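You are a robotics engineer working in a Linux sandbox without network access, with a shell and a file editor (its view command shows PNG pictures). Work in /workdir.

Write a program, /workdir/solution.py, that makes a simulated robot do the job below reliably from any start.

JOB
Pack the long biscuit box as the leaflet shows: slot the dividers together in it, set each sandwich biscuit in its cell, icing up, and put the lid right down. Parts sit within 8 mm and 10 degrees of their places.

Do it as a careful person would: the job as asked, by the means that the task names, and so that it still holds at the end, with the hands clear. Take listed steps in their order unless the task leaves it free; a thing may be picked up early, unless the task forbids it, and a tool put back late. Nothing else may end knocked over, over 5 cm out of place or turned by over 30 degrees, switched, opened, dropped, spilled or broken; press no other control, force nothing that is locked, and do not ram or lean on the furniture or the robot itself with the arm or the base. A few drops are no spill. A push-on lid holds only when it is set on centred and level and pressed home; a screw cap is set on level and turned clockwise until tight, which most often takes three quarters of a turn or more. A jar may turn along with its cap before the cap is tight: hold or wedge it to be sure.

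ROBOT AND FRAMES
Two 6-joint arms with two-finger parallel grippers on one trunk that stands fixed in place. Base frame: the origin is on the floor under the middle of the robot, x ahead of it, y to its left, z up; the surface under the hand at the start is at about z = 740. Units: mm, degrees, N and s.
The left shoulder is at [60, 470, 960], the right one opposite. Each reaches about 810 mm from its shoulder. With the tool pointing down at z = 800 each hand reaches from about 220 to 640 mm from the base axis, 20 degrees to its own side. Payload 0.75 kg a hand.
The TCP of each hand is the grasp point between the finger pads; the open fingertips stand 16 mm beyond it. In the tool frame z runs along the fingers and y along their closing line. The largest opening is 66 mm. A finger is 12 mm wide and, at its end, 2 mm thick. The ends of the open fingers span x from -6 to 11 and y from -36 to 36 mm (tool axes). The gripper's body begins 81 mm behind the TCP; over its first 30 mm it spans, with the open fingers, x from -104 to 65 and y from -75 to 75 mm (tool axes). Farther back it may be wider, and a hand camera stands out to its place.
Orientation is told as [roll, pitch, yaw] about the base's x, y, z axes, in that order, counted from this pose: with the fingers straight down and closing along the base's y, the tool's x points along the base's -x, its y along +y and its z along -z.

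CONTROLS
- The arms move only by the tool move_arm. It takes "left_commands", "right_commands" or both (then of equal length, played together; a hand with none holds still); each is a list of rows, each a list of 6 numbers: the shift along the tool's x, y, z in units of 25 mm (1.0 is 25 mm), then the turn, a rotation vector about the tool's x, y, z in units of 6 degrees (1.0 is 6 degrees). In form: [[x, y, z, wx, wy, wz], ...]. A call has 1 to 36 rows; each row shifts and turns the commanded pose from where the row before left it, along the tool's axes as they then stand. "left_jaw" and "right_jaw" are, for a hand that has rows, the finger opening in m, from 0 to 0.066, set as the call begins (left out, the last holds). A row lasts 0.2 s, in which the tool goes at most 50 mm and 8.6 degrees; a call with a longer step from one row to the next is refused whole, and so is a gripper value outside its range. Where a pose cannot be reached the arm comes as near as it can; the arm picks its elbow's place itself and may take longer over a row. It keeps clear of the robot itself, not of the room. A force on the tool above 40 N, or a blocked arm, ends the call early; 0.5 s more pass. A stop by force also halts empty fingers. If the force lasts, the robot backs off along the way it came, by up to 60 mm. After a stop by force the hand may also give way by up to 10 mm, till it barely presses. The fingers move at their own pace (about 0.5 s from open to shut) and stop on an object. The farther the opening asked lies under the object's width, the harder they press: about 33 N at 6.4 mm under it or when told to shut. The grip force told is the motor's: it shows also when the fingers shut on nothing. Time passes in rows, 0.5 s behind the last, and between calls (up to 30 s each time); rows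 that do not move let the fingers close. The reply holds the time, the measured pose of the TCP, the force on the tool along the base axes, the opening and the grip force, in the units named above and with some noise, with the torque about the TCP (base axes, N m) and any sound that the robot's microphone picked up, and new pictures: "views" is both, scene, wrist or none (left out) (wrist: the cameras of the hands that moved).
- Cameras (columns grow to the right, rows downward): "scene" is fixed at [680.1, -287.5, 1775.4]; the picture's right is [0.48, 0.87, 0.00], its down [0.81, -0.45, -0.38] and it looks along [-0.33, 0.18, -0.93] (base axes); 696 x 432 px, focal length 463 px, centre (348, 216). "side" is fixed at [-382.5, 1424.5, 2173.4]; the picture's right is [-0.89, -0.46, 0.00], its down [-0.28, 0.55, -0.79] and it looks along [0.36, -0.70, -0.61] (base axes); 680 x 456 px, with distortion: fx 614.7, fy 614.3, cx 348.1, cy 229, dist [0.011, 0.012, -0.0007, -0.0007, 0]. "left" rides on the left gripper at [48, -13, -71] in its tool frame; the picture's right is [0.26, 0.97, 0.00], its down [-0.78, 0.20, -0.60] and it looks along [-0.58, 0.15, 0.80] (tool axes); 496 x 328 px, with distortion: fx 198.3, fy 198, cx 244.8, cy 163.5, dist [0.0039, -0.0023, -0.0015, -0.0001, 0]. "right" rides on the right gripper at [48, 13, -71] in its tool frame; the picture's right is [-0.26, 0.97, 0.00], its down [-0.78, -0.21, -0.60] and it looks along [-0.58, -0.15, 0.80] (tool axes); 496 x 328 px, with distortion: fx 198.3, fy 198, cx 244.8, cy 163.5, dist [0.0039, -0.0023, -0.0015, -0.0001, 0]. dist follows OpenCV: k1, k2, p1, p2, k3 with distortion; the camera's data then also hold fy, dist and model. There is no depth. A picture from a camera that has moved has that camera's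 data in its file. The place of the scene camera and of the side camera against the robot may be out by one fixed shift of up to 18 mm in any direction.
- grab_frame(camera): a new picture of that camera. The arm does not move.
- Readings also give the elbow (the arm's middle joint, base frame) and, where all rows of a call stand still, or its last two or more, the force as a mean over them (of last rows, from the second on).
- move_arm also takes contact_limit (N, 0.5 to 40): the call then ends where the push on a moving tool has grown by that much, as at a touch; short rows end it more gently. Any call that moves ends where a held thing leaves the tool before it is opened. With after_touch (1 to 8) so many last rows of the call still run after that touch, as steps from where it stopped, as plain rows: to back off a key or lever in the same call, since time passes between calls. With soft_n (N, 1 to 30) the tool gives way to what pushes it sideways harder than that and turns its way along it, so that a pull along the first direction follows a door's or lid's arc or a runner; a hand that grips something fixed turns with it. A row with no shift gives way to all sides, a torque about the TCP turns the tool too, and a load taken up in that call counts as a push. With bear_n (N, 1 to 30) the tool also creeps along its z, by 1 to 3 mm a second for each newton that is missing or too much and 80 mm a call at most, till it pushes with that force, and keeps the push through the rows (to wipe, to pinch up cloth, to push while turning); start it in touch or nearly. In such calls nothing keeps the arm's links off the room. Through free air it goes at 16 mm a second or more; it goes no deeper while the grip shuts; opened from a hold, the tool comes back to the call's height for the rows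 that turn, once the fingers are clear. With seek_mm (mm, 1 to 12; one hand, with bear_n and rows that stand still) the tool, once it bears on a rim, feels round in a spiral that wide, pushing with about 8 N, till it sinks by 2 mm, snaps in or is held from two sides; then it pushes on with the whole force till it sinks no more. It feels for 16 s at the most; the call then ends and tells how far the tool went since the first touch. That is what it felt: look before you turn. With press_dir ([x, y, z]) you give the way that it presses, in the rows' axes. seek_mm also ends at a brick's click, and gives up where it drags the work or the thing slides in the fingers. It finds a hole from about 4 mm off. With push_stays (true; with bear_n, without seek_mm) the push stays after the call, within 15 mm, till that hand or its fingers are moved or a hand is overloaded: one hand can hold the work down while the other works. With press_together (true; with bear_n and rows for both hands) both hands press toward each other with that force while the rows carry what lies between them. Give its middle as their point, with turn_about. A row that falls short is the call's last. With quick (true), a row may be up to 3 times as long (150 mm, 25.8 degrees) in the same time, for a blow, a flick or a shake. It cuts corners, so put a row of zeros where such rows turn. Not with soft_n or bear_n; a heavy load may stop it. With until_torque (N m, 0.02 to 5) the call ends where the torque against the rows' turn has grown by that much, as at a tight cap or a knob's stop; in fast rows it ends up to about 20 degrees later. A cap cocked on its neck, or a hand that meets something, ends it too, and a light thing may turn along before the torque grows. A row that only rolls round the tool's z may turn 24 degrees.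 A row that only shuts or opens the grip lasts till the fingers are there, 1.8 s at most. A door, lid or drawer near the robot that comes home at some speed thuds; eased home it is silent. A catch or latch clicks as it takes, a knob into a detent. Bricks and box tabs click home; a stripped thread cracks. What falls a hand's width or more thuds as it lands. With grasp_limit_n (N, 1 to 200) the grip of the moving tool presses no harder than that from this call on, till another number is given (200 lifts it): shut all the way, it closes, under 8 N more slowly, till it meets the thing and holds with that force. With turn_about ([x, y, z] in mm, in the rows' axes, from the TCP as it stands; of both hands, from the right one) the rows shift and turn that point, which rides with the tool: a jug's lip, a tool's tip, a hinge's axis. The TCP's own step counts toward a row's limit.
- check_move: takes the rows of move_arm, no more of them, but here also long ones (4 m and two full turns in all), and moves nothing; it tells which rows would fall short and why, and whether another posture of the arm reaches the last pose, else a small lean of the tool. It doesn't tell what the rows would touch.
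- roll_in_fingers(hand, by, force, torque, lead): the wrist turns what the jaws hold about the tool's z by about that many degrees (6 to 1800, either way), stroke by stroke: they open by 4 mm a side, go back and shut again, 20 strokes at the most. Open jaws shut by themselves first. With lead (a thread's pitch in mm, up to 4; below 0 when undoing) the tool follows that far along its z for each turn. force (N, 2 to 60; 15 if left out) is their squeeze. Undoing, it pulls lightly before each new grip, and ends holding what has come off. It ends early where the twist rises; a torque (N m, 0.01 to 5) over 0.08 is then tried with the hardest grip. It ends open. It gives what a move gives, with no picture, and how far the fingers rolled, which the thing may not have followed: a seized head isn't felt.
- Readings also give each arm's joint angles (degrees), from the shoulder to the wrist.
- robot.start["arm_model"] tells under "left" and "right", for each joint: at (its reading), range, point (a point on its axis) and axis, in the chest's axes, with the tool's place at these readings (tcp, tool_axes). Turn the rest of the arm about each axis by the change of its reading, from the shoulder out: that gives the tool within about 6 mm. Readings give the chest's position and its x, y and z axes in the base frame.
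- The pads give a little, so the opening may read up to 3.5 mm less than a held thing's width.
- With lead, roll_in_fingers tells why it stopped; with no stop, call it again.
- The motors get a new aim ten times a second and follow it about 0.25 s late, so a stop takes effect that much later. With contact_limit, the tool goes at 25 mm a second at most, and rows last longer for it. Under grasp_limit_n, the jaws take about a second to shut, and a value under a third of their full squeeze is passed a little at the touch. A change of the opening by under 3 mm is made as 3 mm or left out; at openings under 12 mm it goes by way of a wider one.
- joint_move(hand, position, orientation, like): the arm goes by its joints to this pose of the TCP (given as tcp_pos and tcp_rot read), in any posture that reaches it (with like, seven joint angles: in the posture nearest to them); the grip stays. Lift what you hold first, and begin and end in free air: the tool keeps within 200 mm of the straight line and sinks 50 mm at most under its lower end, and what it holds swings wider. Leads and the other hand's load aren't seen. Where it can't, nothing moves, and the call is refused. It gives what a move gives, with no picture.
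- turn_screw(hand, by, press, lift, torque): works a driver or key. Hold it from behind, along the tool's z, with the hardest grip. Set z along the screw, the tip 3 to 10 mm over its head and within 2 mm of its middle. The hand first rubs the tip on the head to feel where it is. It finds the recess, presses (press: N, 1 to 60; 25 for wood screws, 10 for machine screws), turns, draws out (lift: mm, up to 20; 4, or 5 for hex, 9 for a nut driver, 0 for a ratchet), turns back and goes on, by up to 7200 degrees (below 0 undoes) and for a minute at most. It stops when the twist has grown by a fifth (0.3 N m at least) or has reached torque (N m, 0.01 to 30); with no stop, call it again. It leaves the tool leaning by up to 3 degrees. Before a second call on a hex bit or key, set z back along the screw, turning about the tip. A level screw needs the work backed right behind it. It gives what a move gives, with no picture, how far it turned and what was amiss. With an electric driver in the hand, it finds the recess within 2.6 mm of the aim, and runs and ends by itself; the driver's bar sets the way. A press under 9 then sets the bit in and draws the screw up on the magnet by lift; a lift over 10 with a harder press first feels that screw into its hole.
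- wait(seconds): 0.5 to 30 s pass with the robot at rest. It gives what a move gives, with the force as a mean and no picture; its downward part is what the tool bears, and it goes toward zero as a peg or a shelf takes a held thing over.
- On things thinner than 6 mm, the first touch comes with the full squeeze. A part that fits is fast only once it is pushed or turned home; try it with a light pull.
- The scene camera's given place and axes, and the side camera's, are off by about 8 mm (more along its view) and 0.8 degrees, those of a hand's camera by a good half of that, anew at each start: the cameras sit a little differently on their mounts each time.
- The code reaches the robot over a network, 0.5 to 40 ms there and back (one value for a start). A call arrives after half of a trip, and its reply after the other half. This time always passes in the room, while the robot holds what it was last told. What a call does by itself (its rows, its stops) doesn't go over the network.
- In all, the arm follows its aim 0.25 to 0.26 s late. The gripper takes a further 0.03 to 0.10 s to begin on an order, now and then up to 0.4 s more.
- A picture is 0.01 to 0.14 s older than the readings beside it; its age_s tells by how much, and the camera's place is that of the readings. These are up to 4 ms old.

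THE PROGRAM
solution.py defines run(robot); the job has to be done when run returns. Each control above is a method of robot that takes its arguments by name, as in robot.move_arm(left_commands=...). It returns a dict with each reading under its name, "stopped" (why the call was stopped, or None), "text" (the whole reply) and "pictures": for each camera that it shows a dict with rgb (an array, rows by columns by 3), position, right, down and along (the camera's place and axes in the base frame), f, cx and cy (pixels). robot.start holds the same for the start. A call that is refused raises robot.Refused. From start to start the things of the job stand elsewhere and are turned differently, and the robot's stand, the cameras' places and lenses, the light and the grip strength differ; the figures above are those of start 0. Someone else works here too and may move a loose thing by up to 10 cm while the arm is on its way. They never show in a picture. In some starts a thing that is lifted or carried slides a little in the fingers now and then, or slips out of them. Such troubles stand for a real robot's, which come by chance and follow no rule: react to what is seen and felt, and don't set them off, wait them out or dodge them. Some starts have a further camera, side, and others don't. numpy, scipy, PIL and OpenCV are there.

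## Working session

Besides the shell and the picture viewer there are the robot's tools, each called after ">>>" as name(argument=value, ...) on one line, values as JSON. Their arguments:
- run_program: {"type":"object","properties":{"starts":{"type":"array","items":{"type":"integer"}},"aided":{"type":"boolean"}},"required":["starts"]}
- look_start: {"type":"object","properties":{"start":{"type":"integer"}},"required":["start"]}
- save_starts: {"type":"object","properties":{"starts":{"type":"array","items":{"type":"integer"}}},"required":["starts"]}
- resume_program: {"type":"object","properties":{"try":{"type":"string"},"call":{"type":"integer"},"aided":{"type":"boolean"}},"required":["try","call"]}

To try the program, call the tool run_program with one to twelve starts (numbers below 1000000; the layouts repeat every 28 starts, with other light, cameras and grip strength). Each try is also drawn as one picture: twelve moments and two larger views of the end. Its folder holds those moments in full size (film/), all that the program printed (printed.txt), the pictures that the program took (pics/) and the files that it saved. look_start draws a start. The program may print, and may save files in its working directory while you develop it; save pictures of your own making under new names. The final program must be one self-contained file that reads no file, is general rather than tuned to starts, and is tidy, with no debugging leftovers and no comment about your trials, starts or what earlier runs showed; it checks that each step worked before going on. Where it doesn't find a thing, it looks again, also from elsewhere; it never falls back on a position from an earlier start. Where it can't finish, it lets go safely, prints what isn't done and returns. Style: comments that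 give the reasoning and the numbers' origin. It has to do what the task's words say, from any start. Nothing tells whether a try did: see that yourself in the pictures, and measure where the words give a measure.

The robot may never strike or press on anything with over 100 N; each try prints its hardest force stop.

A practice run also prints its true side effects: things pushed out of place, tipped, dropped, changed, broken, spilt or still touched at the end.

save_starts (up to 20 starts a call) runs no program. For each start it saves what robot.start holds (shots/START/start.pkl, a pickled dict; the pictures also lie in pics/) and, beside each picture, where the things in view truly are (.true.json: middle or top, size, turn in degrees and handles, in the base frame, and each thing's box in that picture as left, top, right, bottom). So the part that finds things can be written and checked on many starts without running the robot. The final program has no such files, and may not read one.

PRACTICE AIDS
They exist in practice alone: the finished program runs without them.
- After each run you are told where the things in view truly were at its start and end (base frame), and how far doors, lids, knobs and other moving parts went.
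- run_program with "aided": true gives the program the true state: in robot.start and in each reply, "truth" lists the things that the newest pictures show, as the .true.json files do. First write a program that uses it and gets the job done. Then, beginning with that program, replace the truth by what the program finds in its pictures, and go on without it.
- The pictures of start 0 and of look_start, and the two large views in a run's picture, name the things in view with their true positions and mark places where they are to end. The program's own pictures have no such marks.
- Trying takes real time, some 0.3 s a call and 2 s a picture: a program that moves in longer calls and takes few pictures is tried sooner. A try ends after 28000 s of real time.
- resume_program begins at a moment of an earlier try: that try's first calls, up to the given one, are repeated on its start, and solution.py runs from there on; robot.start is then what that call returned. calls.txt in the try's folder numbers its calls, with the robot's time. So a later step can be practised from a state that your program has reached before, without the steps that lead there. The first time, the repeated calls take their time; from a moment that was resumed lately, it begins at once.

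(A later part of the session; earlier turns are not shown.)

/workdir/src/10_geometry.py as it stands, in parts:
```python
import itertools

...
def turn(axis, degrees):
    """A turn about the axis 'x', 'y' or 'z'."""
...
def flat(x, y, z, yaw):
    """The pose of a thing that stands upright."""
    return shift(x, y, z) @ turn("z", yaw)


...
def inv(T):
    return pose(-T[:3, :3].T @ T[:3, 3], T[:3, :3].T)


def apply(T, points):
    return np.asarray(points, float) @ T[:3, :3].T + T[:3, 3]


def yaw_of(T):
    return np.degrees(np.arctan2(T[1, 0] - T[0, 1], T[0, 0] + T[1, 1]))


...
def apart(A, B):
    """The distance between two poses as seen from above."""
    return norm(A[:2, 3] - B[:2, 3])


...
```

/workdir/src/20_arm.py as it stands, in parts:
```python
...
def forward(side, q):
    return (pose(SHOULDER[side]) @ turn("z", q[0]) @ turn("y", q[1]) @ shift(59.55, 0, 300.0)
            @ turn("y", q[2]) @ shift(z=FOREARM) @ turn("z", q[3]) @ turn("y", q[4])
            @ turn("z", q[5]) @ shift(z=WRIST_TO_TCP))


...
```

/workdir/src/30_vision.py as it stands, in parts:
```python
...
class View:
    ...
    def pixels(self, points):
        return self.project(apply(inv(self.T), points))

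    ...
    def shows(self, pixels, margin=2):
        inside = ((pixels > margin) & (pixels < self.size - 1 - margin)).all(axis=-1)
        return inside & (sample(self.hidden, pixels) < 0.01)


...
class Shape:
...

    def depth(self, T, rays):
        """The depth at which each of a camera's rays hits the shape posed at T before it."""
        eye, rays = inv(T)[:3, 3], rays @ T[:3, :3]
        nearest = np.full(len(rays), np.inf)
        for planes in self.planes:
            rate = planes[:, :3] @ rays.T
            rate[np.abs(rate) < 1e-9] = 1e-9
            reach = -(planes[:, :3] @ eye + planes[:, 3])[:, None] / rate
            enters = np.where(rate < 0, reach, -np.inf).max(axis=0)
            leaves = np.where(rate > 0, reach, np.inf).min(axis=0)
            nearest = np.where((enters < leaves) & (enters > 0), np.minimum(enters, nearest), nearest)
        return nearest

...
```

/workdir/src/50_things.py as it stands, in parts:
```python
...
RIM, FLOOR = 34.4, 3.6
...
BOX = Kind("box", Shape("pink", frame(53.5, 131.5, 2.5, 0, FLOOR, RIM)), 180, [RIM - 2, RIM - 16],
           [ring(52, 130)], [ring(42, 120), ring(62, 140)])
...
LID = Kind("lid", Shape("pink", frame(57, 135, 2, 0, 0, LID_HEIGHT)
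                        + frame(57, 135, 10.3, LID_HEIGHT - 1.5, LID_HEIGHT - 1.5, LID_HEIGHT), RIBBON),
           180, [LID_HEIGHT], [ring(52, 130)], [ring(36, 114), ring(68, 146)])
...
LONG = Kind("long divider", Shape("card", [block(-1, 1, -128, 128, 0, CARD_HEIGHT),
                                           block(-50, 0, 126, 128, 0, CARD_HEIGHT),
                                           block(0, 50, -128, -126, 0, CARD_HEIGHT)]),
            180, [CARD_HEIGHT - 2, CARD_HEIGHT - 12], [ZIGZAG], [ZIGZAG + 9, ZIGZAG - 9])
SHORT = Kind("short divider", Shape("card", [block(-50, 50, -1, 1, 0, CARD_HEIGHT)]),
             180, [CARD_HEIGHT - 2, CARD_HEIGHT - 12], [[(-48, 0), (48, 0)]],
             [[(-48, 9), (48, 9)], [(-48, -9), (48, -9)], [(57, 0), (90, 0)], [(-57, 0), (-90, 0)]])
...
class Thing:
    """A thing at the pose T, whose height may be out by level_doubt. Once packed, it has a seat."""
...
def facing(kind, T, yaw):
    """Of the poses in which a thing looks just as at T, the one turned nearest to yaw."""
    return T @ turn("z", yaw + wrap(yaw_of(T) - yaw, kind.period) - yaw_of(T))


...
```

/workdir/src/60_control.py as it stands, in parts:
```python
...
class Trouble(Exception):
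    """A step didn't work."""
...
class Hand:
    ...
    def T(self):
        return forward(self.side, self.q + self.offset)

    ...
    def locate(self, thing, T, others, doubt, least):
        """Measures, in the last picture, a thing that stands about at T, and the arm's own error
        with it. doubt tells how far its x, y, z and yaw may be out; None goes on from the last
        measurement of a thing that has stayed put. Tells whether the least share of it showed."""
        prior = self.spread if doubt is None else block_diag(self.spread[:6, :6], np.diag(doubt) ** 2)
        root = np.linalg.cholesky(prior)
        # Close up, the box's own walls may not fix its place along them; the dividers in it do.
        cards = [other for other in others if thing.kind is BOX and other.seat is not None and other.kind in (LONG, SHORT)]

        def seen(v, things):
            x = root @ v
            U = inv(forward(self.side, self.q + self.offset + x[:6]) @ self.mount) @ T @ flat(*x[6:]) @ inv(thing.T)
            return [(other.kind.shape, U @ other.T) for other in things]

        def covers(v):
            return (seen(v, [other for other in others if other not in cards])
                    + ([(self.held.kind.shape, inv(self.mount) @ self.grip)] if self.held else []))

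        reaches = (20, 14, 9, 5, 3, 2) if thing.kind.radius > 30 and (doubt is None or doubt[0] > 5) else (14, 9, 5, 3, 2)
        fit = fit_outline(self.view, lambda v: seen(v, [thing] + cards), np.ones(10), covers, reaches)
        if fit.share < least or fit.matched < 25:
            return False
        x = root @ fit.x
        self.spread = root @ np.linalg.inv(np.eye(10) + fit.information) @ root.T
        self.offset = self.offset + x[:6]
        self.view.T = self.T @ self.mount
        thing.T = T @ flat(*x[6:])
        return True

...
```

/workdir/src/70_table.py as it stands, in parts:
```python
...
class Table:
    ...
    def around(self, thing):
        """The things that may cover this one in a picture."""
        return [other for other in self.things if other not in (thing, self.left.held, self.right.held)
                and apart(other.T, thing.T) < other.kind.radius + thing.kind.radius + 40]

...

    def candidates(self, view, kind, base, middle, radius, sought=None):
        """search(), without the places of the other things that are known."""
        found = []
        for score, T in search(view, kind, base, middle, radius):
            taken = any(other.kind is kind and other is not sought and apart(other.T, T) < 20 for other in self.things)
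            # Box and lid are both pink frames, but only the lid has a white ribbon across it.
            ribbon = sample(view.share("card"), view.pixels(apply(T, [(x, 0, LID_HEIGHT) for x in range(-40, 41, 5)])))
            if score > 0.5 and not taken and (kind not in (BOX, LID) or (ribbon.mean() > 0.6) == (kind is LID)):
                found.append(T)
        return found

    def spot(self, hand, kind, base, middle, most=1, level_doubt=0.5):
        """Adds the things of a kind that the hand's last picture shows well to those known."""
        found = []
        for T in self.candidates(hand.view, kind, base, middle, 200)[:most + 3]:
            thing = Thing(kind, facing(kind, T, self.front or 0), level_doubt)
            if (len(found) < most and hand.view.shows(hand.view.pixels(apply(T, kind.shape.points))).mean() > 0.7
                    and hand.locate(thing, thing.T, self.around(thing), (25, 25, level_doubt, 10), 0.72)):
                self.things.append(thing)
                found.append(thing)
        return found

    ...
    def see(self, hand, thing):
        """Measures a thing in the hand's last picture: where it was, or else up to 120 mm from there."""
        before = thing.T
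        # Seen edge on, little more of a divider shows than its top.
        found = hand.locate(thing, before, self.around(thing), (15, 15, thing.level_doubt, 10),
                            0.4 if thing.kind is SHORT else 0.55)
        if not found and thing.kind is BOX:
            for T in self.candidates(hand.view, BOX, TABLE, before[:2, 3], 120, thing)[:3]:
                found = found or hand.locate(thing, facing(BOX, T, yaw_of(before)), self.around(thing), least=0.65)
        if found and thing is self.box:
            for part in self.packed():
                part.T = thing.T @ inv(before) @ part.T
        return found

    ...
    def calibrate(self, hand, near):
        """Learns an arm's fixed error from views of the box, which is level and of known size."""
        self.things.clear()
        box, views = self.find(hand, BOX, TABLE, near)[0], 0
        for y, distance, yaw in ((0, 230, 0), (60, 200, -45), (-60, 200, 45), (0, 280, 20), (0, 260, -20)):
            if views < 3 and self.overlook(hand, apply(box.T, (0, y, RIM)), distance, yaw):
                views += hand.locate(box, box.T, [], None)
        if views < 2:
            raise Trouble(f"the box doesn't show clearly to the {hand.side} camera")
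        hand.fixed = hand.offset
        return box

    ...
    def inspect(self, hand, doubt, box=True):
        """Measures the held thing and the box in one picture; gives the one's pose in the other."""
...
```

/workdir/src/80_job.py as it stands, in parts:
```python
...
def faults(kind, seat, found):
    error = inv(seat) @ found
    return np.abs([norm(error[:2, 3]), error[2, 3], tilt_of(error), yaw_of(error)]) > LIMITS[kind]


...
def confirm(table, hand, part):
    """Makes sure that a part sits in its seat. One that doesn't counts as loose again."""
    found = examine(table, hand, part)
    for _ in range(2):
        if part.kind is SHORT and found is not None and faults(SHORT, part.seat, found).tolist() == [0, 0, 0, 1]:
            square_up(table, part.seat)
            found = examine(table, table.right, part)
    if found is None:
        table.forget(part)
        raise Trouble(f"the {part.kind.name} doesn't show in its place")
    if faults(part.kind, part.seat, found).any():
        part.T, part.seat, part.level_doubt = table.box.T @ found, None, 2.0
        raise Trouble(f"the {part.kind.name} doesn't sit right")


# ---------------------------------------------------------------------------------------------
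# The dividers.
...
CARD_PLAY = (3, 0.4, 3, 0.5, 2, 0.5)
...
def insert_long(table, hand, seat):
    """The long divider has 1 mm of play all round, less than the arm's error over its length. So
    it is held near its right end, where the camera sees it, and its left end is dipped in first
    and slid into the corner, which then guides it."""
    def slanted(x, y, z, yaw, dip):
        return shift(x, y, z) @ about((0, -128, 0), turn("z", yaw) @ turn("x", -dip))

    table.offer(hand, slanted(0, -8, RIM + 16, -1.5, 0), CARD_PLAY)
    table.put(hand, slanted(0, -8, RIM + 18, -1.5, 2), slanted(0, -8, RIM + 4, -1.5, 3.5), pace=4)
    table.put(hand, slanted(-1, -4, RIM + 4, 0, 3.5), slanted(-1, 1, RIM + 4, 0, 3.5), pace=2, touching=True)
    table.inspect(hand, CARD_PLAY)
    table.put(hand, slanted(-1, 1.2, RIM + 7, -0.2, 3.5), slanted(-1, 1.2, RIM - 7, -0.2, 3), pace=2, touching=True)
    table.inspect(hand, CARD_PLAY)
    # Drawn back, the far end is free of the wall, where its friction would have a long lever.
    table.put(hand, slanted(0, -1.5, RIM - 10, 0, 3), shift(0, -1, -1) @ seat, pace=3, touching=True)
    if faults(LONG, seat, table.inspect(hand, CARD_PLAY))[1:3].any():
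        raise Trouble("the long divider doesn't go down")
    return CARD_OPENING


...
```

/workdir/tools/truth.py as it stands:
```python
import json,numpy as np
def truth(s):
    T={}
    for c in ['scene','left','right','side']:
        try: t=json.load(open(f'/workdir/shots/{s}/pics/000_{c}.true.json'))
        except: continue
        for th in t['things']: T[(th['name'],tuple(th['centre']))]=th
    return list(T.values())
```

```bash
cd /workdir && cat tools/debug.py tools/build.sh tools/sum.sh tools/t22.py; ls; ls tools; ls runs 2>/dev/null | tail -30
```

```text
# ---- debug ----
import pickle, os, sys, time
np.set_printoptions(suppress=True,precision=2,linewidth=200)
_fit=fit_outline;DBG=dict(n=0,tag='',ims={},on=True)
def _draw(view,placed,others,label,sc=1.5):
    im=cv2.resize((255*(view.rgb[...,::-1]/255)**.8).astype(np.uint8),None,fx=sc,fy=sc,interpolation=cv2.INTER_CUBIC)
    for i,(s,T) in enumerate(placed):
        p,t=s.outline(view,T,others+placed[:i]+placed[i+1:])
        if not len(p): continue
        px,out=normals(view,T,p,t);off,cl=find_edges(view,s.colour,px,out,2)
        for (u,v),o,c in zip(px,off,cl): cv2.circle(im,(int((u+.5)*sc),int((v+.5)*sc)),1,(0,255,0) if c>.25 and abs(o)<1 else (255,0,0),-1)
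    im=im[::-1,::-1].copy();cv2.putText(im,label,(4,18),0,.55,(0,255,255),1);return im
_LOG=open('log.txt','w');_robot=[None]
def log(*a): print(*a,file=_LOG,flush=True)
def fit_outline(view,place,sigma,others=lambda x:[],reaches=(12,6,3,2),start=None):
    f=_fit(view,place,sigma,others,reaches,start);pl=place(f.x)
    if pl[0][0].colour!='dark':
        DBG['n']+=1;name=[k.name for k in globals().values() if isinstance(k,Kind) and k.shape is pl[0][0]]
        label=f"{DBG['n']} {sys._getframe(1).f_code.co_name} {name[0] if name else ''} m{f.matched} s{f.share:.2f}"
        log('   fit',label,'pic',DBG.get('pic'),'' if len(f.x)==10 else f.x)
        DBG['ims'][DBG['n']]=cv2.imencode('.jpg',_draw(view,pl,others(f.x),label),[1,85])[1]
    return f
_look=Hand.look
def look(self):
    v=_look(self);DBG['pic']=DBG.get('pic',0)+1
    DBG.setdefault('looks',[]).append(dict(side=self.side,q=self.q,offset=self.offset,mount=self.mount,opening=self.opening,grip=self.grip,held=self.held and self.held.kind.name,time=self.reply.get('time'),
        picture={k:(cv2.imencode('.png',np.asarray(x,np.uint8))[1] if k=='rgb' else x) for k,x in self.reply['pictures'][self.side].items()}))
    log(f"look {DBG['pic']} {self.side} t={self.reply.get('time')} open {self.opening}",p4(self.T@shift(z=TIP)@DOWN));return v
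Hand.look=look
_loc=Hand.locate
def locate(self,thing,*a,**k):
    r=_loc(self,thing,*a,**k)
    if r: log('      ->',thing.kind.name,p4(thing.T),'off',self.offset)
    return r
Hand.locate=locate
_play=Hand.play
def play(self,*a,**k):
    r=_play(self,*a,**k)
    if not r: log('PLAY STOPPED',self.reply['stopped'],[l for l in self.reply['text'].split('\n') if 'reach' in l])
    s=[l for l in self.reply['text'].split('\n') if any(w in l for w in('sound','heard','thud','click','crack'))]
    if s: log('SOUND',self.reply['time'],s)
    return r
Hand.play=play
_move=Hand.move
def move(self,*goals,**k):
    q0,T0,lag=self.q,self.T,np.c_[self.sag,TRAIL];r=_move(self,*goals,**k);g=goals[-1]
    DBG.setdefault('moves',[]).append(dict(side=self.side,q0=q0,q=self.q,aim=self.aim,want=joints(self.side,g)-self.offset,lag=lag,k=k,T0=T0,T=self.T,goal=g,held=self.held and self.held.kind.name,by=sys._getframe(1).f_code.co_name))
    tip=lambda T:apply(T,(0,0,TIP))
    log('      mv',self.side[0],'by',tip(g)-tip(T0),'err',tip(self.T)-tip(g),'str',round(stretch(self.side,g)),'sag',self.sag);return r
Hand.move=move
_shut=Hand.shut
def shut(self,*a,**k):
    _shut(self,*a,**k);log('shut',self.side,self.opening,self.reply[self.side+'_grip_force'],p4(self.T@shift(z=TIP)@DOWN))
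Hand.shut=shut
_insp=Table.inspect
def inspect(self,hand,*a,**k):
    r=_insp(self,hand,*a,**k);log('   IN BOX',hand.held.kind.name,p4(r));return r
Table.inspect=inspect
_meas=Table.measure
def measure(self,hand,part,*a,**k):
    r=_meas(self,hand,part,*a,**k);log('   MEASURED',part.kind.name,None if r is None else p4(inv(part.seat)@r));return r
Table.measure=measure
_ti=Trouble.__init__
def ti(self,*a): log('TROUBLE',*a);_ti(self,*a)
Trouble.__init__=ti
def p4(T):
    y=yaw_of(T);l=unstep(turn('z',-y)@T);return f'[{T[0,3]:.1f} {T[1,3]:.1f} {T[2,3]:.1f}] yaw {y:.2f} tilt {l[3]:.2f} {l[4]:.2f}'
_run=run
def run(robot):
    try: _run(robot)
    except Exception:
        import traceback;log(traceback.format_exc());print(traceback.format_exc()[-600:])
    finally: pickle.dump(DBG,open('dbg.pkl','wb'))
#!/bin/bash
# build.sh [extra files...] : concatenates the library and the given files into solution.py
cd /workdir; cat "$@" > solution.py; python3 -m py_compile solution.py && wc -l solution.py
#!/bin/bash
# sum.sh run... : condensed log
for r in "$@"; do echo "== $r"; grep 'IN BOX\|MEASURED\|TROUBLE\|SOUND\|STOPPED\|^shut\|Error' /workdir/runs/$r/log.txt | cut -c1-110 | sed 's/ divider//; s/ biscuit//; s/   IN BOX/IN/; s/   MEASURED/=>/; s/^shut \([a-z]\)[a-z]* \([0-9.]* [0-9.]*\).*/shut \1 \2/; s/ yaw//; s/ tilt//'; done
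exec(open('/workdir/tools/t21.py').read().split('for pic,n,B,off in rows')[0])
d=open('/workdir/tools/debug.py').read();exec(d[d.index('def _draw'):d.index('_LOG=')])
ims=[]
for pic,n,B,off in rows:
    if str(pic) not in sys.argv[1:]: continue
    k=L[pic-1];n+=(k['held'] is None)
    H=hand_at(k);H.offset=off;H.spread=np.diag((VARYING_ERROR*1.2)**2);H=hand_at(k,H)
    box=Thing(BOX,B);parts=[]
    for kind,seat in PLAN[:min(n,15)]:
        p=Thing(kind,box.T@seat);p.seat=seat;parts.append(p)
    f0=fit_outline
    def ff(view,place,sigma,others,reaches):
        f=f0(view,place,sigma,others,reaches);ims.append(_draw(view,place(f.x),others(f.x),f'{pic} {f.matched} {f.share:.2f}',1.6));return f
    fit_outline=ff;H.locate(box,box.T,parts,(15,15,.5,10),0.);fit_outline=f0
cv2.imwrite('/workdir/v/a.png',np.vstack([np.hstack(ims[i:i+2]) for i in range(0,len(ims),2)]))
__pycache__
pics
runs
shots
solution.py
src
src_old1
start0
tools
v
base.py
build.sh
debug.py
dev.py
e1.py
e10.py
e11.py
e12.py
e13.py
e14.py
e15.py
e2.py
e3.py
e4.py
e5.py
e6.py
e7.py
e8.py
e9.py
geo.py
kin0.py
lay.py
lids.json
mock.py
mont.py
rep.py
show.py
sum.py
sum.sh
t1.py
t10.py
t11.py
t12.py
t13.py
t14.py
t15.py
t16.py
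t17.py
t18.py
t19.py
t2.py
t20.py
t21.py
t22.py
t3.py
t4.py
t5.py
t6.py
t7.py
t8.py
t9.py
truth.py
009_start12
010_start0
011_start0
011_start3
012_start0
013_start0
014_start1
014_start19
014_start26
014_start9
015_start1
015_start19
015_start9
016_start0
017_start0
018_start0
018_start1
019_start0
019_start1
020_start0
021_start0
022_start16
022_start20
022_start7
023_start20
mock0
mock1
mock17
mock19
mock9
```

```bash
cd /workdir && cat tools/mock.py tools/show.py
```

```text
"""Kinematic stand-in: python3 tools/mock.py start [seed]; runs solution.py in /workdir/runs/mock<start>"""
import sys,os,pickle,time
start=int(sys.argv[1]);seed=int(sys.argv[2]) if len(sys.argv)>2 else 0
src=open('/workdir/solution.py').read();exec(open('/workdir/tools/truth.py').read())
d=f'/workdir/runs/mock{start}';os.makedirs(d,exist_ok=True);os.chdir(d)
G={'__name__':'sol'};exec(compile(src,'solution.py','exec'),G);globals().update({k:v for k,v in G.items() if not k.startswith('__')})
rng=np.random.default_rng(seed+start)
COL=dict(pink=(220,135,150),card=(225,225,215),rose=(230,145,172),green=(130,185,150),lilac=(165,140,205),dark=(30,28,27),wood=(180,133,85),gold=(200,155,80),blue=(100,135,160),tray=(190,183,165),bake=(150,100,50),floor=(110,90,80))
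class O:
    def __init__(s,kind,T): s.kind,s.T=kind,T
def sol(colour,solids): return (colour,solids,Shape('x',solids,spacing=500).planes)
class Mock:
    class Refused(Exception): pass
    def __init__(s):
        st=pickle.load(open(f'/workdir/shots/{start}/start.pkl','rb'));T=truth(start);s.st=st;s.t=0;s.calls=0;s.pics=0
        s.obj=[]
        for t in T:
            k={'long biscuit box':BOX,'long divider':LONG,'short divider':SHORT}.get(t['name']) or {'h':HEART,'f':FLOWER,'r':ROUND}[t['name'][0]]
            s.obj.append(O(k,flat(*t['centre'][:2],t['foot_top_z'][0],t['yaw']+(0 if k is SHORT else 90))))
        s.box=[o for o in s.obj if o.kind is BOX][0];b=s.box.T
        import json;l=json.load(open('/workdir/tools/lids.json'))[str(start%28)];s.obj.append(O(LID,flat(max(l[0],b[0,3]+140),l[1],TABLE,0)))
        sh=[o.T for o in s.obj if o.kind is SHORT];s.mat=flat(*np.mean([x[:2,3] for x in sh],0),TABLE,wrap(yaw_of(sh[0]),180))
        bi=[o.T for o in s.obj if o.kind in(HEART,FLOWER,ROUND)];s.tray=flat(*np.mean([x[:2,3] for x in bi],0),TABLE,yaw_of(bi[0]))
        s.edge=b[0,3]-130
        s.solids={}
        for k in(BOX,LID,LONG,SHORT):
            s.solids[k]=[(k.shape.colour,[k.shape.corners[8*i:8*i+8] for i in range(len(k.shape.corners)//8)],k.shape.planes)]
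        s.solids[BOX].append(sol('gold',[block(-51,51,-129,129,0,FLOOR)]))
        s.solids[LID].append(sol('card',[block(-57.3,57.3,-7.5,7.5,18,19),block(-18,18,-26,26,19,30),block(-15,15,-23,23,19,33)]))
        for k in(HEART,FLOWER,ROUND): s.solids[k]=[sol('bake',[k.shape.corners*(.8,.8,.97)])]
        s.static=[(s.mat,sol('blue',[block(-200,70,-140,140,0,6)])),(s.tray,sol('tray',[block(-130,155,-105,105,0,4)]))]
        s.a={}
        for side in('left','right'):
            R=pose(st[side+'_tcp_pos'],Rotation.from_euler('xyz',st[side+'_tcp_rot'],degrees=True).as_matrix())@DOWN;v=View(st['pictures'][side]);nom=inv(R)@v.T
            s.a[side]=dict(cmd=R,q=joints(side,R),off=rng.normal(size=6)*FIXED_ERROR*.7,nom=nom,mount=nom@step(rng.normal(size=6)*(3,3,3,.3,.3,.3)),jaw=66.,held=None,rays=v.rays(np.stack(np.meshgrid(np.arange(992)/2-.25,np.arange(656)/2-.25),-1)).astype(np.float32),v=v)
        s.start=s.reply();s.start['pictures']=st['pictures'];s.start['left_joint angles']=s.start['right_joint angles']=[0]*7;s.hook=None
    def true(s,side): a=s.a[side];return forward(side,a['q']+a['off']+VARYING_ERROR*np.sin(a['q']/25))
    def reply(s,text='',stopped=None):
        r=dict(time=round(s.t,1),text=text,stopped=stopped,pictures={})
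        for side,a in s.a.items():
            T=forward(side,a['q']);r[side+'_tcp_pos']=T[:3,3].round(1).tolist();r[side+'_tcp_rot']=Rotation.from_matrix((T@DOWN)[:3,:3]).as_euler('xyz',degrees=True).round(1).tolist();r[side+'_opening']=a['jaw'];r[side+'_grip_force']=5.;r[side+'_contact_force']=[0,0,0]
        return r
    def render(s,side):
        s.pics+=1;a=s.a[side];v=a['v'];H=s.true(side);C=H@a['mount'];rays=a['rays'];w=rays@C[:3,:3].T.astype(np.float32)
        z=((TABLE-C[2,3])/np.minimum(w[...,2],-1e-3)).astype(np.float32);im=np.where((C[0,3]+z*w[...,0]>s.edge)[...,None],np.float32(COL['wood']),np.float32(COL['floor']))
        items=s.static+[(o.T,p) for o in s.obj for p in s.solids[o.kind]]+[(H,sol('dark',[on_finger(p,k,a['jaw']) for p in(WEDGE,KNUCKLE) for k in(1,-1)]))]
        for T,(col,solids,planes) in items:
            U=inv(C)@T;eye=inv(U)[:3,3]
            for pts,pl in zip(solids,planes):
                P=apply(U,pts)
                if P[:,2].max()<2: continue
                P[:,2]=np.maximum(P[:,2],2);px=v.project(P)*2;lo=np.clip(px.min(0)-8,0,(992,656)).astype(int);hi=np.clip(px.max(0)+8,0,(992,656)).astype(int)
                if (hi<=lo).any(): continue
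                sl=np.s_[lo[1]:hi[1],lo[0]:hi[0]];rate=rays[sl]@(pl[:,:3]@U[:3,:3].T).T.astype(np.float32);rate[rate==0]=1e-9
                t=(-(pl[:,:3]@eye+pl[:,3])).astype(np.float32)/rate;e=np.where(rate<0,t,-1e9);k=e.argmax(-1);e=e.max(-1);hit=(e<np.where(rate>0,t,1e9).min(-1))&(e>0)&(e<z[sl])
                z[sl][hit]=e[hit];im[sl][hit]=np.float32(COL[col])*(.75+.25*np.abs((pl[:,:3]@T[:3,:3].T)[:,2]))[k[hit]][:,None]
        for o in s.obj:
            if o.kind in(HEART,FLOWER,ROUND):
                P=apply(inv(C)@o.T,o.kind.shape.points)
                if P[:,2].min()<10 or o.T[:3,2]@(C[:3,3]-o.T[:3,3])<25: continue
                m=np.zeros(z.shape,np.uint8);cv2.fillPoly(m,[((v.project(P)*2+.5)*8).astype(np.int32)],1,shift=3);m=cv2.erode(m,np.ones((2,2),np.uint8))>0
                U=inv(C)@o.T;dz=(U[:3,2]@apply(U,(0,0,BISCUIT_HEIGHT)))/(rays[m]@U[:3,2]);ok=dz<z[m]+.5;mm=m.copy();mm[m]=ok;im[mm]=COL[o.kind.shape.colour];z[mm]=dz[ok]
        im=cv2.GaussianBlur(cv2.resize(im,(496,328),interpolation=cv2.INTER_AREA),(0,0),.5)+rng.normal(size=(328,496,3))*2
        N=forward(side,a['q'])@a['nom'];p=dict(s.st['pictures'][side]);p.update(rgb=im.clip(0,255).astype(np.uint8),position=N[:3,3],right=N[:3,0],down=N[:3,1],along=N[:3,2]);return p
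    def joint_move(s,hand,position,orientation,like=None):
        a=s.a[hand];a['cmd']=pose(position)@DOWN;a['q']=joints(hand,a['cmd'])-SAG*.5;return s.reply()
    def wait(s,seconds): s.t+=seconds;return s.reply()
    def grab_frame(s,camera): return dict(pictures={camera:s.render(camera) if camera in s.a else s.st['pictures'][camera]})
    def drop(s,a):
        o=a['held'];a['held']=None;r=inv(s.box.T)@o.T;inside=(np.abs(r[:2,3])<(52,130)).all() and o is not s.box
        z=TABLE+(((RIM-16.5 if abs(yaw_of(r))<5 else RIM) if o.kind is LID else FLOOR) if inside else 4*(np.abs(apply(inv(s.tray),o.T[:3,3])[:2]-(12,0))<(142,105)).all())
        if o.T[2,3]-z>14 or o.T[2,3]-z<-7: print('MOCK release',o.kind.name,'from',round(o.T[2,3]-z,1))
        o.T=flat(o.T[0,3],o.T[1,3],z,yaw_of(o.T))
    def move_arm(s,views=None,**k):
        s.calls+=1;text=''
        for side,a in s.a.items():
            rows=k.get(side+'_commands')
            if not rows: continue
            assert 1<=len(rows)<=36
            if side+'_jaw' in k:
                j=k[side+'_jaw']*1000;assert 0<=j<=66.001;H=s.true(side)
                if a['held'] and j>a['jaw']: s.drop(a)
                if not a['held'] and j<a['jaw']:
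                    for o in s.obj:
                        U=inv(o.T)@H;pts=apply(U,[(1.7,y,TIP-3) for y in np.arange(-a['jaw']/2,a['jaw']/2,.25)]);ins=np.zeros(len(pts),bool)
                        for pl in (o.kind.shape.planes if o.kind is not LID else s.solids[LID][1][2][2:]): ins|=((pts@pl[:,:3].T+pl[:,3])<0).all(1)
                        if ins.any() and ins.sum()*.25>j:
                            mid=pts[ins].mean(0);G=inv(U)
                            if o.kind in(LONG,SHORT,BOX): G=about((1.7,0,TIP-3),turn('z',-wrap(np.degrees(np.arctan2(G[1,0],G[0,0])),90)))@G
                            G=shift(y=-apply(G,mid)[1])@G;a['held']=o;a['grip']=G;j=ins.sum()*.25-1;break
                if not a['held'] or j>=a['jaw'] or 'grip' in a: a['jaw']=j if j>0 or not a['held'] else a['jaw']
            for n,row in enumerate(rows):
                r=np.array(row)*(25,25,25,6,6,6)
                if norm(r[:3])>50 or norm(r[3:])>8.6: raise s.Refused('row too long')
                a['cmd']=a['cmd']@step(r);aim=joints(side,a['cmd']);s.t+=.2
                if stretch(side,a['cmd'])>605.5 or (aim<JOINT_RANGE[:,0]).any() or (aim>JOINT_RANGE[:,1]).any() or np.abs(aim-a['q']).max()>60:
                    text='out of reach';print('MOCK out of reach',side,aim,a['q']);a['cmd']=forward(side,a['q']);break
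                ld=np.ones(6);ld[1]=apart(a['cmd'],pose(SHOULDER[side]))/480;w=ld*TRAIL*np.abs(1+.2*rng.normal(size=6));a['q']=np.clip(a['q'],aim-SAG*ld-w,aim-SAG*ld+w)
                H=s.true(side)
                if a['held'] and a['held'].kind is LID and (H@a['grip'])[2,3]<TABLE+17.9 and apart(H,s.box.T)<30:
                    U=shift(z=TABLE+17.9-(H@a['grip'])[2,3])@H;a['q']=a['q']+joints(side,U)-joints(side,H);H=s.true(side)
                if a['held']:
                    o=a['held'];old=o.T;o.T=H@a['grip']
                    if o is s.box:
                        for p in s.obj:
                            if p is not o and (np.abs((inv(old)@p.T)[:2,3])<(52,130)).all(): p.T=o.T@inv(old)@p.T
                low=apply(H,[(0,0,TIP),(65,75,-81),(65,-75,-81),(-104,75,-81),(-104,-75,-81)])[:,2]
                if low[0]<TABLE or low[1:].min()<TABLE+RIM: print('MOCK low',side,low)
                if norm(s.true('left')[:3,3]-s.true('right')[:3,3])<200 and s.calls>2: print('MOCK hands close')
            s.t+=.5
        if s.hook: s.hook(s)
        r=s.reply(text)
        if views: r['pictures']={side:s.render(side) for side in s.a if k.get(side+'_commands')}
        return r
m=Mock();t0=time.time()
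if len(sys.argv)>3: exec(open(sys.argv[3]).read())
G['run'](m)
B=inv(m.box.T);out=[]
for o in m.obj:
    r=B@o.T
    if o is not m.box: out.append(f"{o.kind.name[:2]}({r[0,3]:.0f},{r[1,3]:.0f},{wrap(yaw_of(r),o.kind.period or 1e-6):.0f})" if (np.abs(r[:2,3])<(52,130)).all() else o.kind.name[:2]+'-')
print(f'mock {start}: t={m.t:.0f} calls={m.calls} pics={m.pics} real={time.time()-t0:.0f}',' '.join(out))
import sys,pickle,cv2,numpy as np
# show.py run cols scale n1 n2 ... (fit numbers; pN = raw look N)
D=pickle.load(open(f'/workdir/runs/{sys.argv[1]}/dbg.pkl','rb'));cols=int(sys.argv[2]);sc=float(sys.argv[3]);ims=[]
for a in sys.argv[4:]:
    if a[0]=='p':
        im=cv2.imdecode(D['looks'][int(a[1:])-1]['picture']['rgb'],1)[::-1,::-1,::-1];im=cv2.resize((255*(im/255)**.8).astype(np.uint8),(744,492),interpolation=cv2.INTER_CUBIC);cv2.putText(im,a,(4,18),0,.55,(0,255,255),1)
    else: im=cv2.imdecode(D['ims'][int(a)],1)
    ims.append(cv2.resize(im,None,fx=sc,fy=sc,interpolation=cv2.INTER_AREA))
while len(ims)%cols: ims.append(ims[0]*0)
cv2.imwrite('/workdir/v/a.png',np.vstack([np.hstack(ims[i:i+cols]) for i in range(0,len(ims),cols)]))
```

```bash
cd /workdir && cat tools/t21.py tools/rep.py; python3 - <<'E'
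import re
def sub(f,a,b,n=1):
    s=open(f).read();assert s.count(a)>=1,(f,a);open(f,'w').write(s.replace(a,b) if n==0 else s.replace(a,b,n))
sub('src/70_table.py','hand.locate(box, box.T, [], None)','hand.locate(box, box.T, [], None, 0.55)')
sub('src/70_table.py','''                found = found or hand.locate(thing, facing(BOX, T, yaw_of(before)), self.around(thing), least=0.65)''','''                found = found or hand.locate(thing, facing(BOX, T, yaw_of(before)), self.around(thing), doubt, 0.65)''')
sub('src/70_table.py','''        before = thing.T
        # Seen edge on, little more of a divider shows than its top.
        found = hand.locate(thing, before, self.around(thing), (15, 15, thing.level_doubt, 10),
                            0.4 if thing.kind is SHORT else 0.55)
''','''        before, doubt = thing.T, (15, 15, thing.level_doubt, 10)
        # Seen edge on, little more of a divider shows than its top.
        found = hand.locate(thing, before, self.around(thing), doubt, 0.4 if thing.kind is SHORT else 0.55)
''')
sub('src/70_table.py','''        for T in self.candidates(hand.view, kind, base, middle, 200)[:most + 3]:
            thing = Thing(kind, facing(kind, T, self.front or 0), level_doubt)
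            if (len(found) < most and hand.view.shows(hand.view.pixels(apply(T, kind.shape.points))).mean() > 0.7
                    and hand.locate(thing, thing.T, self.around(thing), (25, 25, level_doubt, 10), 0.72)):
''','''        for T in self.candidates(hand.view, kind, base, middle, 200)[:most + 3]:
            thing = Thing(kind, facing(kind, T, self.front or 0), level_doubt)
            if (len(found) < most and hand.view.shows(hand.view.pixels(apply(T, kind.shape.points))).mean() > 0.7
                    and hand.locate(thing, thing.T, self.around(thing), (25, 25, level_doubt, 10), 0.72)
                    and not self.taken(thing.kind, thing.T)):
''')
sub('src/70_table.py','''    def candidates(self''','''    def taken(self, kind, T, sought=None):
        """Whether a thing of this kind is already known at T."""
        return any(other.kind is kind and other is not sought and apart(other.T, T) < 20 for other in self.things)

    def candidates(self''')
sub('src/70_table.py','''            taken = any(other.kind is kind and other is not sought and apart(other.T, T) < 20 for other in self.things)
''','')
sub('src/70_table.py','''            if score > 0.5 and not taken and (kind not in (BOX, LID) or (ribbon.mean() > 0.6) == (kind is LID)):
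''','''            mistaken = kind in (BOX, LID) and (ribbon.mean() > 0.6) != (kind is LID)
            if score > 0.5 and not mistaken and not self.taken(kind, T, sought):
''')
sub('src/30_vision.py','''    def depth(self, T, rays):''','''    def crest(self):
        """The same shape, with only its top edges to be matched."""
        shape, top = copy.copy(self), self.points[:, 2] > self.corners[:, 2].max() - 0.1
        shape.points, shape.tangents = self.points[top], self.tangents[top]
        return shape

    def depth(self, T, rays):''')
sub('src/10_geometry.py','import itertools','import copy\nimport itertools')
sub('src/60_control.py','''        # Close up, the box's own walls may not fix its place along them; the dividers in it do.
        cards = [other for other in others if thing.kind is BOX and other.seat is not None and other.kind in (LONG, SHORT)]

        def seen(v, things):
            x = root @ v
            U = inv(forward(self.side, self.q + self.offset + x[:6]) @ self.mount) @ T @ flat(*x[6:]) @ inv(thing.T)
            return [(other.kind.shape, U @ other.T) for other in things]

        def covers(v):
            return (seen(v, [other for other in others if other not in cards])
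                    + ([(self.held.kind.shape, inv(self.mount) @ self.grip)] if self.held else []))
''','''        # Close up, the box's own walls may not fix its place along them; the dividers' tops do.
        cards = [other for other in others if thing.kind is BOX and other.seat is not None and other.kind in (LONG, SHORT)]
        matched = [(thing.kind.shape, thing.T)] + [(card.kind.shape.crest(), card.T) for card in cards]
        passive = [(other.kind.shape, other.T) for other in others if other not in cards]

        def seen(v, shapes):
            x = root @ v
            U = inv(forward(self.side, self.q + self.offset + x[:6]) @ self.mount) @ T @ flat(*x[6:]) @ inv(thing.T)
            return [(shape, U @ place) for shape, place in shapes]

        def covers(v):
            return seen(v, passive) + ([(self.held.kind.shape, inv(self.mount) @ self.grip)] if self.held else [])
''')
sub('src/60_control.py','lambda v: seen(v, [thing] + cards)','lambda v: seen(v, matched)')
sub('src/80_job.py','''    if faults(LONG, seat, table.inspect(hand, CARD_PLAY))[1:3].any():
        raise Trouble("the long divider doesn't go down")''','''    if apply(inv(table.box.T) @ hand.held.T, (0, -100, 0))[2] > FLOOR + 4:
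        raise Trouble("the long divider doesn't go down")''')
sub('src/80_job.py','''        raise Trouble(f"the {part.kind.name} doesn't sit right")
''','''        raise Trouble(f"the {part.kind.name} doesn't sit right")
    if part.kind is SHORT:
        part.T = table.box.T @ part.seat @ turn("z", yaw_of(found))
''')
sub('tools/debug.py',"if isinstance(k,Kind) and k.shape is pl[0][0]]","if isinstance(k,Kind) and k.shape is pl[0][0]]")
E
tools/build.sh src/*.py tools/debug.py; python3 tools/t21.py 2>&1 | tail -40
```

```text
# replay box fits in a packed run with perturbed start poses
exec(open('/workdir/tools/rep.py').read())
import re,copy
exec(open('/workdir/src/90_run.py').read())
run='019_start1';L=looks(run);log=open(f'/workdir/runs/{run}/log.txt').read().split('\n')
rng=np.random.default_rng(0);pic=0;n=0;rows=[]
for l in log:
    m=re.match(r'look (\d+)',l)
    if m: pic=int(m.group(1))
    m=re.match(r'\s+-> box \[(\S+) (\S+) (\S+)\] yaw (\S+).*off \[(.*)\]',l)
    if m: rows.append((pic,n,flat(*map(float,m.groups()[:4])),np.array(m.group(5).split(),float)))
    if 'MEASURED' in l: n+=1
for pic,n,B,off in rows:
    if n<1: continue
    k=L[pic-1];n+=(k['held'] is None)*(pic<int(sys.argv[2]) if len(sys.argv)>2 else 1)
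    out=''
    for use in (0,1):
      for doubt in ((15,15,.5,10),(3,3,.5,1.5)):
        res=[];rng=np.random.default_rng(pic)
        for t in range(3):
            H=hand_at(k);H.offset=off;H.spread=np.diag((VARYING_ERROR*1.2)**2);H=hand_at(k,H)
            box=Thing(BOX,B@flat(*(rng.normal(size=4)*(3.5,3.5,0,1))));parts=[]
            for kind,seat in PLAN[:min(n,15)]:
                p=Thing(kind,box.T@seat);p.seat=seat if use else None;parts.append(p)
            F=[];f0=fit_outline
            def ff(*a,**k): F.append(f0(*a,**k));return F[-1]
            fit_outline=ff;ok=H.locate(box,box.T,parts,doubt,0.);fit_outline=f0
            ref=inv(B)@forward(k['side'],k['q']+off)@shift(z=40);res.append(np.r_[apply(inv(box.T)@H.T,(0,0,40))[:2]-ref[:2,3],F[-1].share])
        res=np.array(res);out+=' | %5.1f %5.1f +-%3.1f s%.2f'%(*res[:,:2].mean(0),res[:,:2].std(0).max(),res[:,2].min())
    print(pic,n,(k['held'] or '-')[:5].ljust(5),out)
"replay helpers: exec this, then H=hand_at(run,n)"
import glob,pickle,sys
for f in sorted(glob.glob('/workdir/src/[1-8]*.py')): exec(open(f).read())
_s=open('/workdir/tools/dev.py').read();exec(_s[_s.index('np.set_print'):]);exec(open('/workdir/tools/truth.py').read())
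def p4(T):
    y=yaw_of(T);l=unstep(turn('z',-y)@T);return f'[{T[0,3]:.1f} {T[1,3]:.1f} {T[2,3]:.1f}] yaw {y:.2f} tilt {l[3]:.2f} {l[4]:.2f}'
def looks(run): return pickle.load(open(f'/workdir/runs/{run}/dbg.pkl','rb'))['looks']
def hand_at(k,H=None):
    if H is None:
        H=Hand.__new__(Hand);H.side=k['side'];H.offset=k['offset'];H.spread=np.diag(FIXED_ERROR**2);H.held=None
    H.q=k['q'];H.mount=k['mount'];H.opening=k['opening'];H.grip=k['grip']
    if k['held']: H.held=Thing([x for x in globals().values() if isinstance(x,Kind) and x.name==k['held']][0],H.T@H.grip)
    p=dict(k['picture']);p['rgb']=cv2.imdecode(p['rgb'],1);v=H.view=View(p);v.T=H.T@H.mount;hide_fingers(v,H.mount,H.opening);return H
1521 solution.py
19 1 short  |  -0.0   0.0 +-0.0 s0.87 |  -0.0  -0.0 +-0.3 s0.85 |  -0.4  -1.3 +-0.0 s0.92 |  -0.4  -1.2 +-0.2 s0.90
20 1 short  |  -0.0  -0.1 +-0.0 s0.82 |  -0.1  -0.2 +-0.2 s0.82 |  -0.6  -1.4 +-0.0 s0.86 |  -0.6  -1.4 +-0.1 s0.84
21 1 short  |   0.0  -0.1 +-0.0 s0.82 |   0.0  -0.1 +-0.1 s0.83 |  -0.1  -0.1 +-0.0 s0.84 |  -0.1  -0.1 +-0.0 s0.84
23 2 -      |  -0.0  -0.0 +-0.0 s0.75 |   0.1   0.1 +-0.3 s0.72 |  -0.2  -0.2 +-0.0 s0.76 |  -0.2  -0.2 +-0.0 s0.76
25 2 short  |   0.0  -0.1 +-0.0 s0.88 |  -0.0  -1.2 +-1.1 s0.87 |  -0.0  -0.6 +-0.0 s0.80 |  -0.0  -0.7 +-0.2 s0.79
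26 2 short  |   0.0  -0.1 +-0.0 s0.88 |   0.1   0.5 +-1.1 s0.87 |  -0.1  -0.6 +-0.0 s0.80 |  -0.0  -0.4 +-0.3 s0.80
27 2 short  |  -0.0  -0.0 +-0.0 s0.81 |   0.0   0.3 +-0.6 s0.80 |  -0.0  -0.1 +-0.0 s0.80 |  -0.0  -0.1 +-0.0 s0.79
29 3 -      |   0.0  -0.0 +-0.0 s0.86 |   0.0   0.0 +-0.1 s0.85 |   0.0  -0.2 +-0.0 s0.87 |   0.0  -0.2 +-0.0 s0.87
31 3 short  |   0.0  -0.0 +-0.0 s0.92 |   0.0   0.0 +-0.1 s0.91 |   0.0   0.3 +-0.0 s0.92 |   0.0   0.3 +-0.0 s0.92
32 3 short  |  -0.0  -0.2 +-0.0 s0.88 |  -0.1   0.7 +-0.8 s0.85 |  -0.2   1.8 +-0.0 s0.91 |  -0.2   1.8 +-0.0 s0.90
34 4 -      |  -0.0   0.2 +-0.0 s0.92 |  -0.0   0.5 +-0.3 s0.92 |  -0.1   1.3 +-0.0 s0.91 |  -0.1   1.3 +-0.0 s0.90
36 4 short  |  -0.0   0.0 +-0.0 s0.93 |  -0.0   0.0 +-0.1 s0.91 |  -0.2   0.5 +-0.0 s0.92 |  -0.2   0.5 +-0.0 s0.91
37 4 short  |   0.1  -0.1 +-0.1 s0.96 |   0.1  -0.3 +-0.3 s0.95 |  -0.0   0.8 +-0.0 s0.96 |  -0.0   0.6 +-0.1 s0.88
39 5 -      |  -0.0  -0.1 +-0.0 s0.85 |  -0.0  -0.1 +-0.1 s0.85 |  -0.1   1.1 +-0.0 s0.79 |  -0.1   1.0 +-0.0 s0.79
44 5 heart  |  -0.0   0.0 +-0.1 s0.80 |  -0.1  -0.0 +-0.0 s0.79 |  -0.1  -0.2 +-0.0 s0.88 |  -0.1  -0.2 +-0.0 s0.86
45 5 heart  |  -0.0  -0.4 +-0.4 s0.88 |  -0.0  -0.4 +-0.5 s0.88 |  -0.1  -1.1 +-0.0 s0.93 |  -0.1  -1.1 +-0.0 s0.93
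47 6 -      |   0.1  -0.1 +-0.0 s0.81 |   0.1  -0.1 +-0.0 s0.80 |  -0.1   0.0 +-0.0 s0.85 |  -0.1   0.0 +-0.0 s0.83
49 6 flowe  |  -0.2  -0.2 +-0.1 s0.90 |  -0.1  -0.1 +-0.7 s0.86 |   0.1   0.7 +-0.0 s0.81 |   0.1   0.7 +-0.1 s0.79
51 7 -      |  -0.0   0.0 +-0.0 s0.97 |   0.3   0.4 +-0.1 s0.95 |   0.2   0.2 +-0.0 s0.87 |   0.2   0.2 +-0.0 s0.87
54 7 round  |  -0.0  -0.1 +-0.0 s0.86 |  -0.0  -0.2 +-0.5 s0.83 |   0.1  -2.6 +-0.0 s0.80 |   0.1  -2.6 +-0.1 s0.79
56 8 -      |   0.0   0.1 +-0.0 s0.79 |   0.1   0.1 +-0.4 s0.80 |  -0.1  -3.2 +-0.0 s0.81 |  -0.1  -3.2 +-0.0 s0.81
58 8 heart  |  -0.3   0.2 +-0.0 s0.90 |   0.1   0.0 +-0.1 s0.91 |   2.7  -5.1 +-0.0 s0.86 |   2.7  -5.1 +-0.0 s0.86
60 9 -      |   0.1  -0.0 +-0.0 s0.66 |   0.5  -0.4 +-0.4 s0.69 |   3.3  -5.5 +-0.0 s0.61 |   2.7  -3.9 +-2.3 s0.52
67 9 flowe  |  -0.0  -0.0 +-0.0 s0.87 |  -0.3   0.1 +-0.5 s0.82 |  -0.3   0.1 +-0.0 s0.73 |  -0.3   0.1 +-0.1 s0.73
68 9 flowe  |   0.0   0.0 +-0.0 s0.85 |  -1.2   0.8 +-1.0 s0.77 |  -0.3   0.1 +-0.0 s0.71 |  -0.2   0.1 +-0.1 s0.71
70 10 -      |   0.0   0.0 +-0.0 s0.82 |  -0.4   0.4 +-0.6 s0.75 |  -0.3  -0.1 +-0.0 s0.73 |  -0.5   0.5 +-0.6 s0.64
72 10 flowe  |  -0.0   0.1 +-0.0 s0.80 |  -0.0   0.1 +-0.1 s0.81 |   0.1   0.0 +-0.0 s0.73 |   0.1   0.1 +-0.1 s0.72
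73 10 flowe  |  -0.0  -0.0 +-0.0 s0.82 |   0.0  -0.0 +-0.1 s0.82 |   0.1  -0.1 +-0.0 s0.76 |   0.1  -0.1 +-0.1 s0.75
75 11 -      |   0.1   0.0 +-0.0 s0.87 |   0.0   0.0 +-0.0 s0.86 |   0.0   0.0 +-0.0 s0.77 |   0.0   0.0 +-0.0 s0.77
77 11 heart  |  -0.1   0.1 +-0.0 s0.95 |  -0.1   0.1 +-0.0 s0.95 |  -0.1   0.1 +-0.0 s0.81 |  -0.1   0.1 +-0.0 s0.82
79 12 -      |  -0.0  -0.1 +-0.0 s0.81 |  -0.0  -0.0 +-0.1 s0.83 |  -0.3  -1.3 +-0.0 s0.56 |  -0.3  -1.2 +-0.1 s0.56
82 12 round  |  -0.0   0.1 +-0.0 s0.86 |  -0.0   0.0 +-0.1 s0.86 |  -0.1  -0.8 +-0.0 s0.73 |  -0.1  -0.8 +-0.0 s0.73
83 12 round  |  -0.0   0.1 +-0.0 s0.83 |  -0.0   0.0 +-0.2 s0.82 |   0.0  -0.9 +-0.0 s0.74 |   0.1  -0.9 +-0.0 s0.73
85 13 -      |   0.0   0.0 +-0.0 s0.78 |   0.0   0.2 +-0.3 s0.78 |  -0.2  -0.7 +-0.0 s0.75 |  -0.1  -0.7 +-0.0 s0.75
87 13 flowe  |  -0.1  -1.1 +-1.3 s0.84 |  -0.2  -1.1 +-1.2 s0.87 |  -0.2  -1.2 +-0.0 s0.81 |  -0.2  -1.2 +-0.1 s0.79
88 13 flowe  |  -0.0  -0.1 +-0.0 s0.88 |  -0.0   0.1 +-0.5 s0.86 |  -0.0   1.6 +-0.0 s0.72 |  -0.0   1.6 +-0.1 s0.69
90 14 -      |   0.0   0.1 +-0.0 s0.69 |   0.0   0.2 +-0.2 s0.67 |  -0.1   0.7 +-0.0 s0.84 |  -0.1   0.7 +-0.0 s0.84
94 14 heart  |   0.1  -0.1 +-0.0 s0.91 |   0.1  -0.0 +-0.3 s0.91 |   0.1   1.1 +-0.0 s0.70 |   0.1   1.1 +-0.1 s0.70
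96 15 -      |  -0.0  -0.0 +-0.0 s0.79 |  -0.0  -0.1 +-0.3 s0.78 |  -0.1  -0.4 +-0.0 s0.72 |  -0.1  -0.4 +-0.1 s0.66
```

```bash
cd /workdir && sed -i 's/0.4 if thing.kind is SHORT else 0.55)/0.4 if thing.kind is SHORT else 0.5)/' src/70_table.py && tools/build.sh src/*.py tools/debug.py && (for s in 1 19; do OMP_NUM_THREADS=1 python3 tools/mock.py $s > /tmp/m$s.txt 2>&1 & done; wait); tail -n 12 /tmp/m1.txt /tmp/m19.txt
```

```text
1521 solution.py
==> /tmp/m1.txt <==
MOCK release flower from 14.1
The box is packed and its lid is down.
mock 1: t=614 calls=381 pics=81 real=52 lo(0,-1,-0) sh(-1,24,0) sh(-0,-80,0) sh(-1,-28,0) sh(-0,77,-0) he(-27,-105,1) fl(26,51,0) ro(25,-0,0) he(26,103,0) fl(-26,-54,0) fl(-27,104,0) he(26,-54,0) ro(-26,-1,1) fl(27,-104,0) he(-27,52,0) li(1,-1,0)

==> /tmp/m19.txt <==
MOCK release heart from 14.6
The box is packed and its lid is down.
mock 19: t=740 calls=430 pics=92 real=60 lo(0,-1,-0) sh(-0,24,0) sh(-0,-81,-0) sh(-2,76,0) sh(-1,-28,-0) he(-26,-106,0) fl(27,-105,0) ro(26,-1,0) he(-27,51,0) fl(25,50,-0) fl(-25,-54,0) he(26,-55,0) ro(-28,-2,0) fl(-25,105,0) he(25,101,0) li(0,-2,-0)
```

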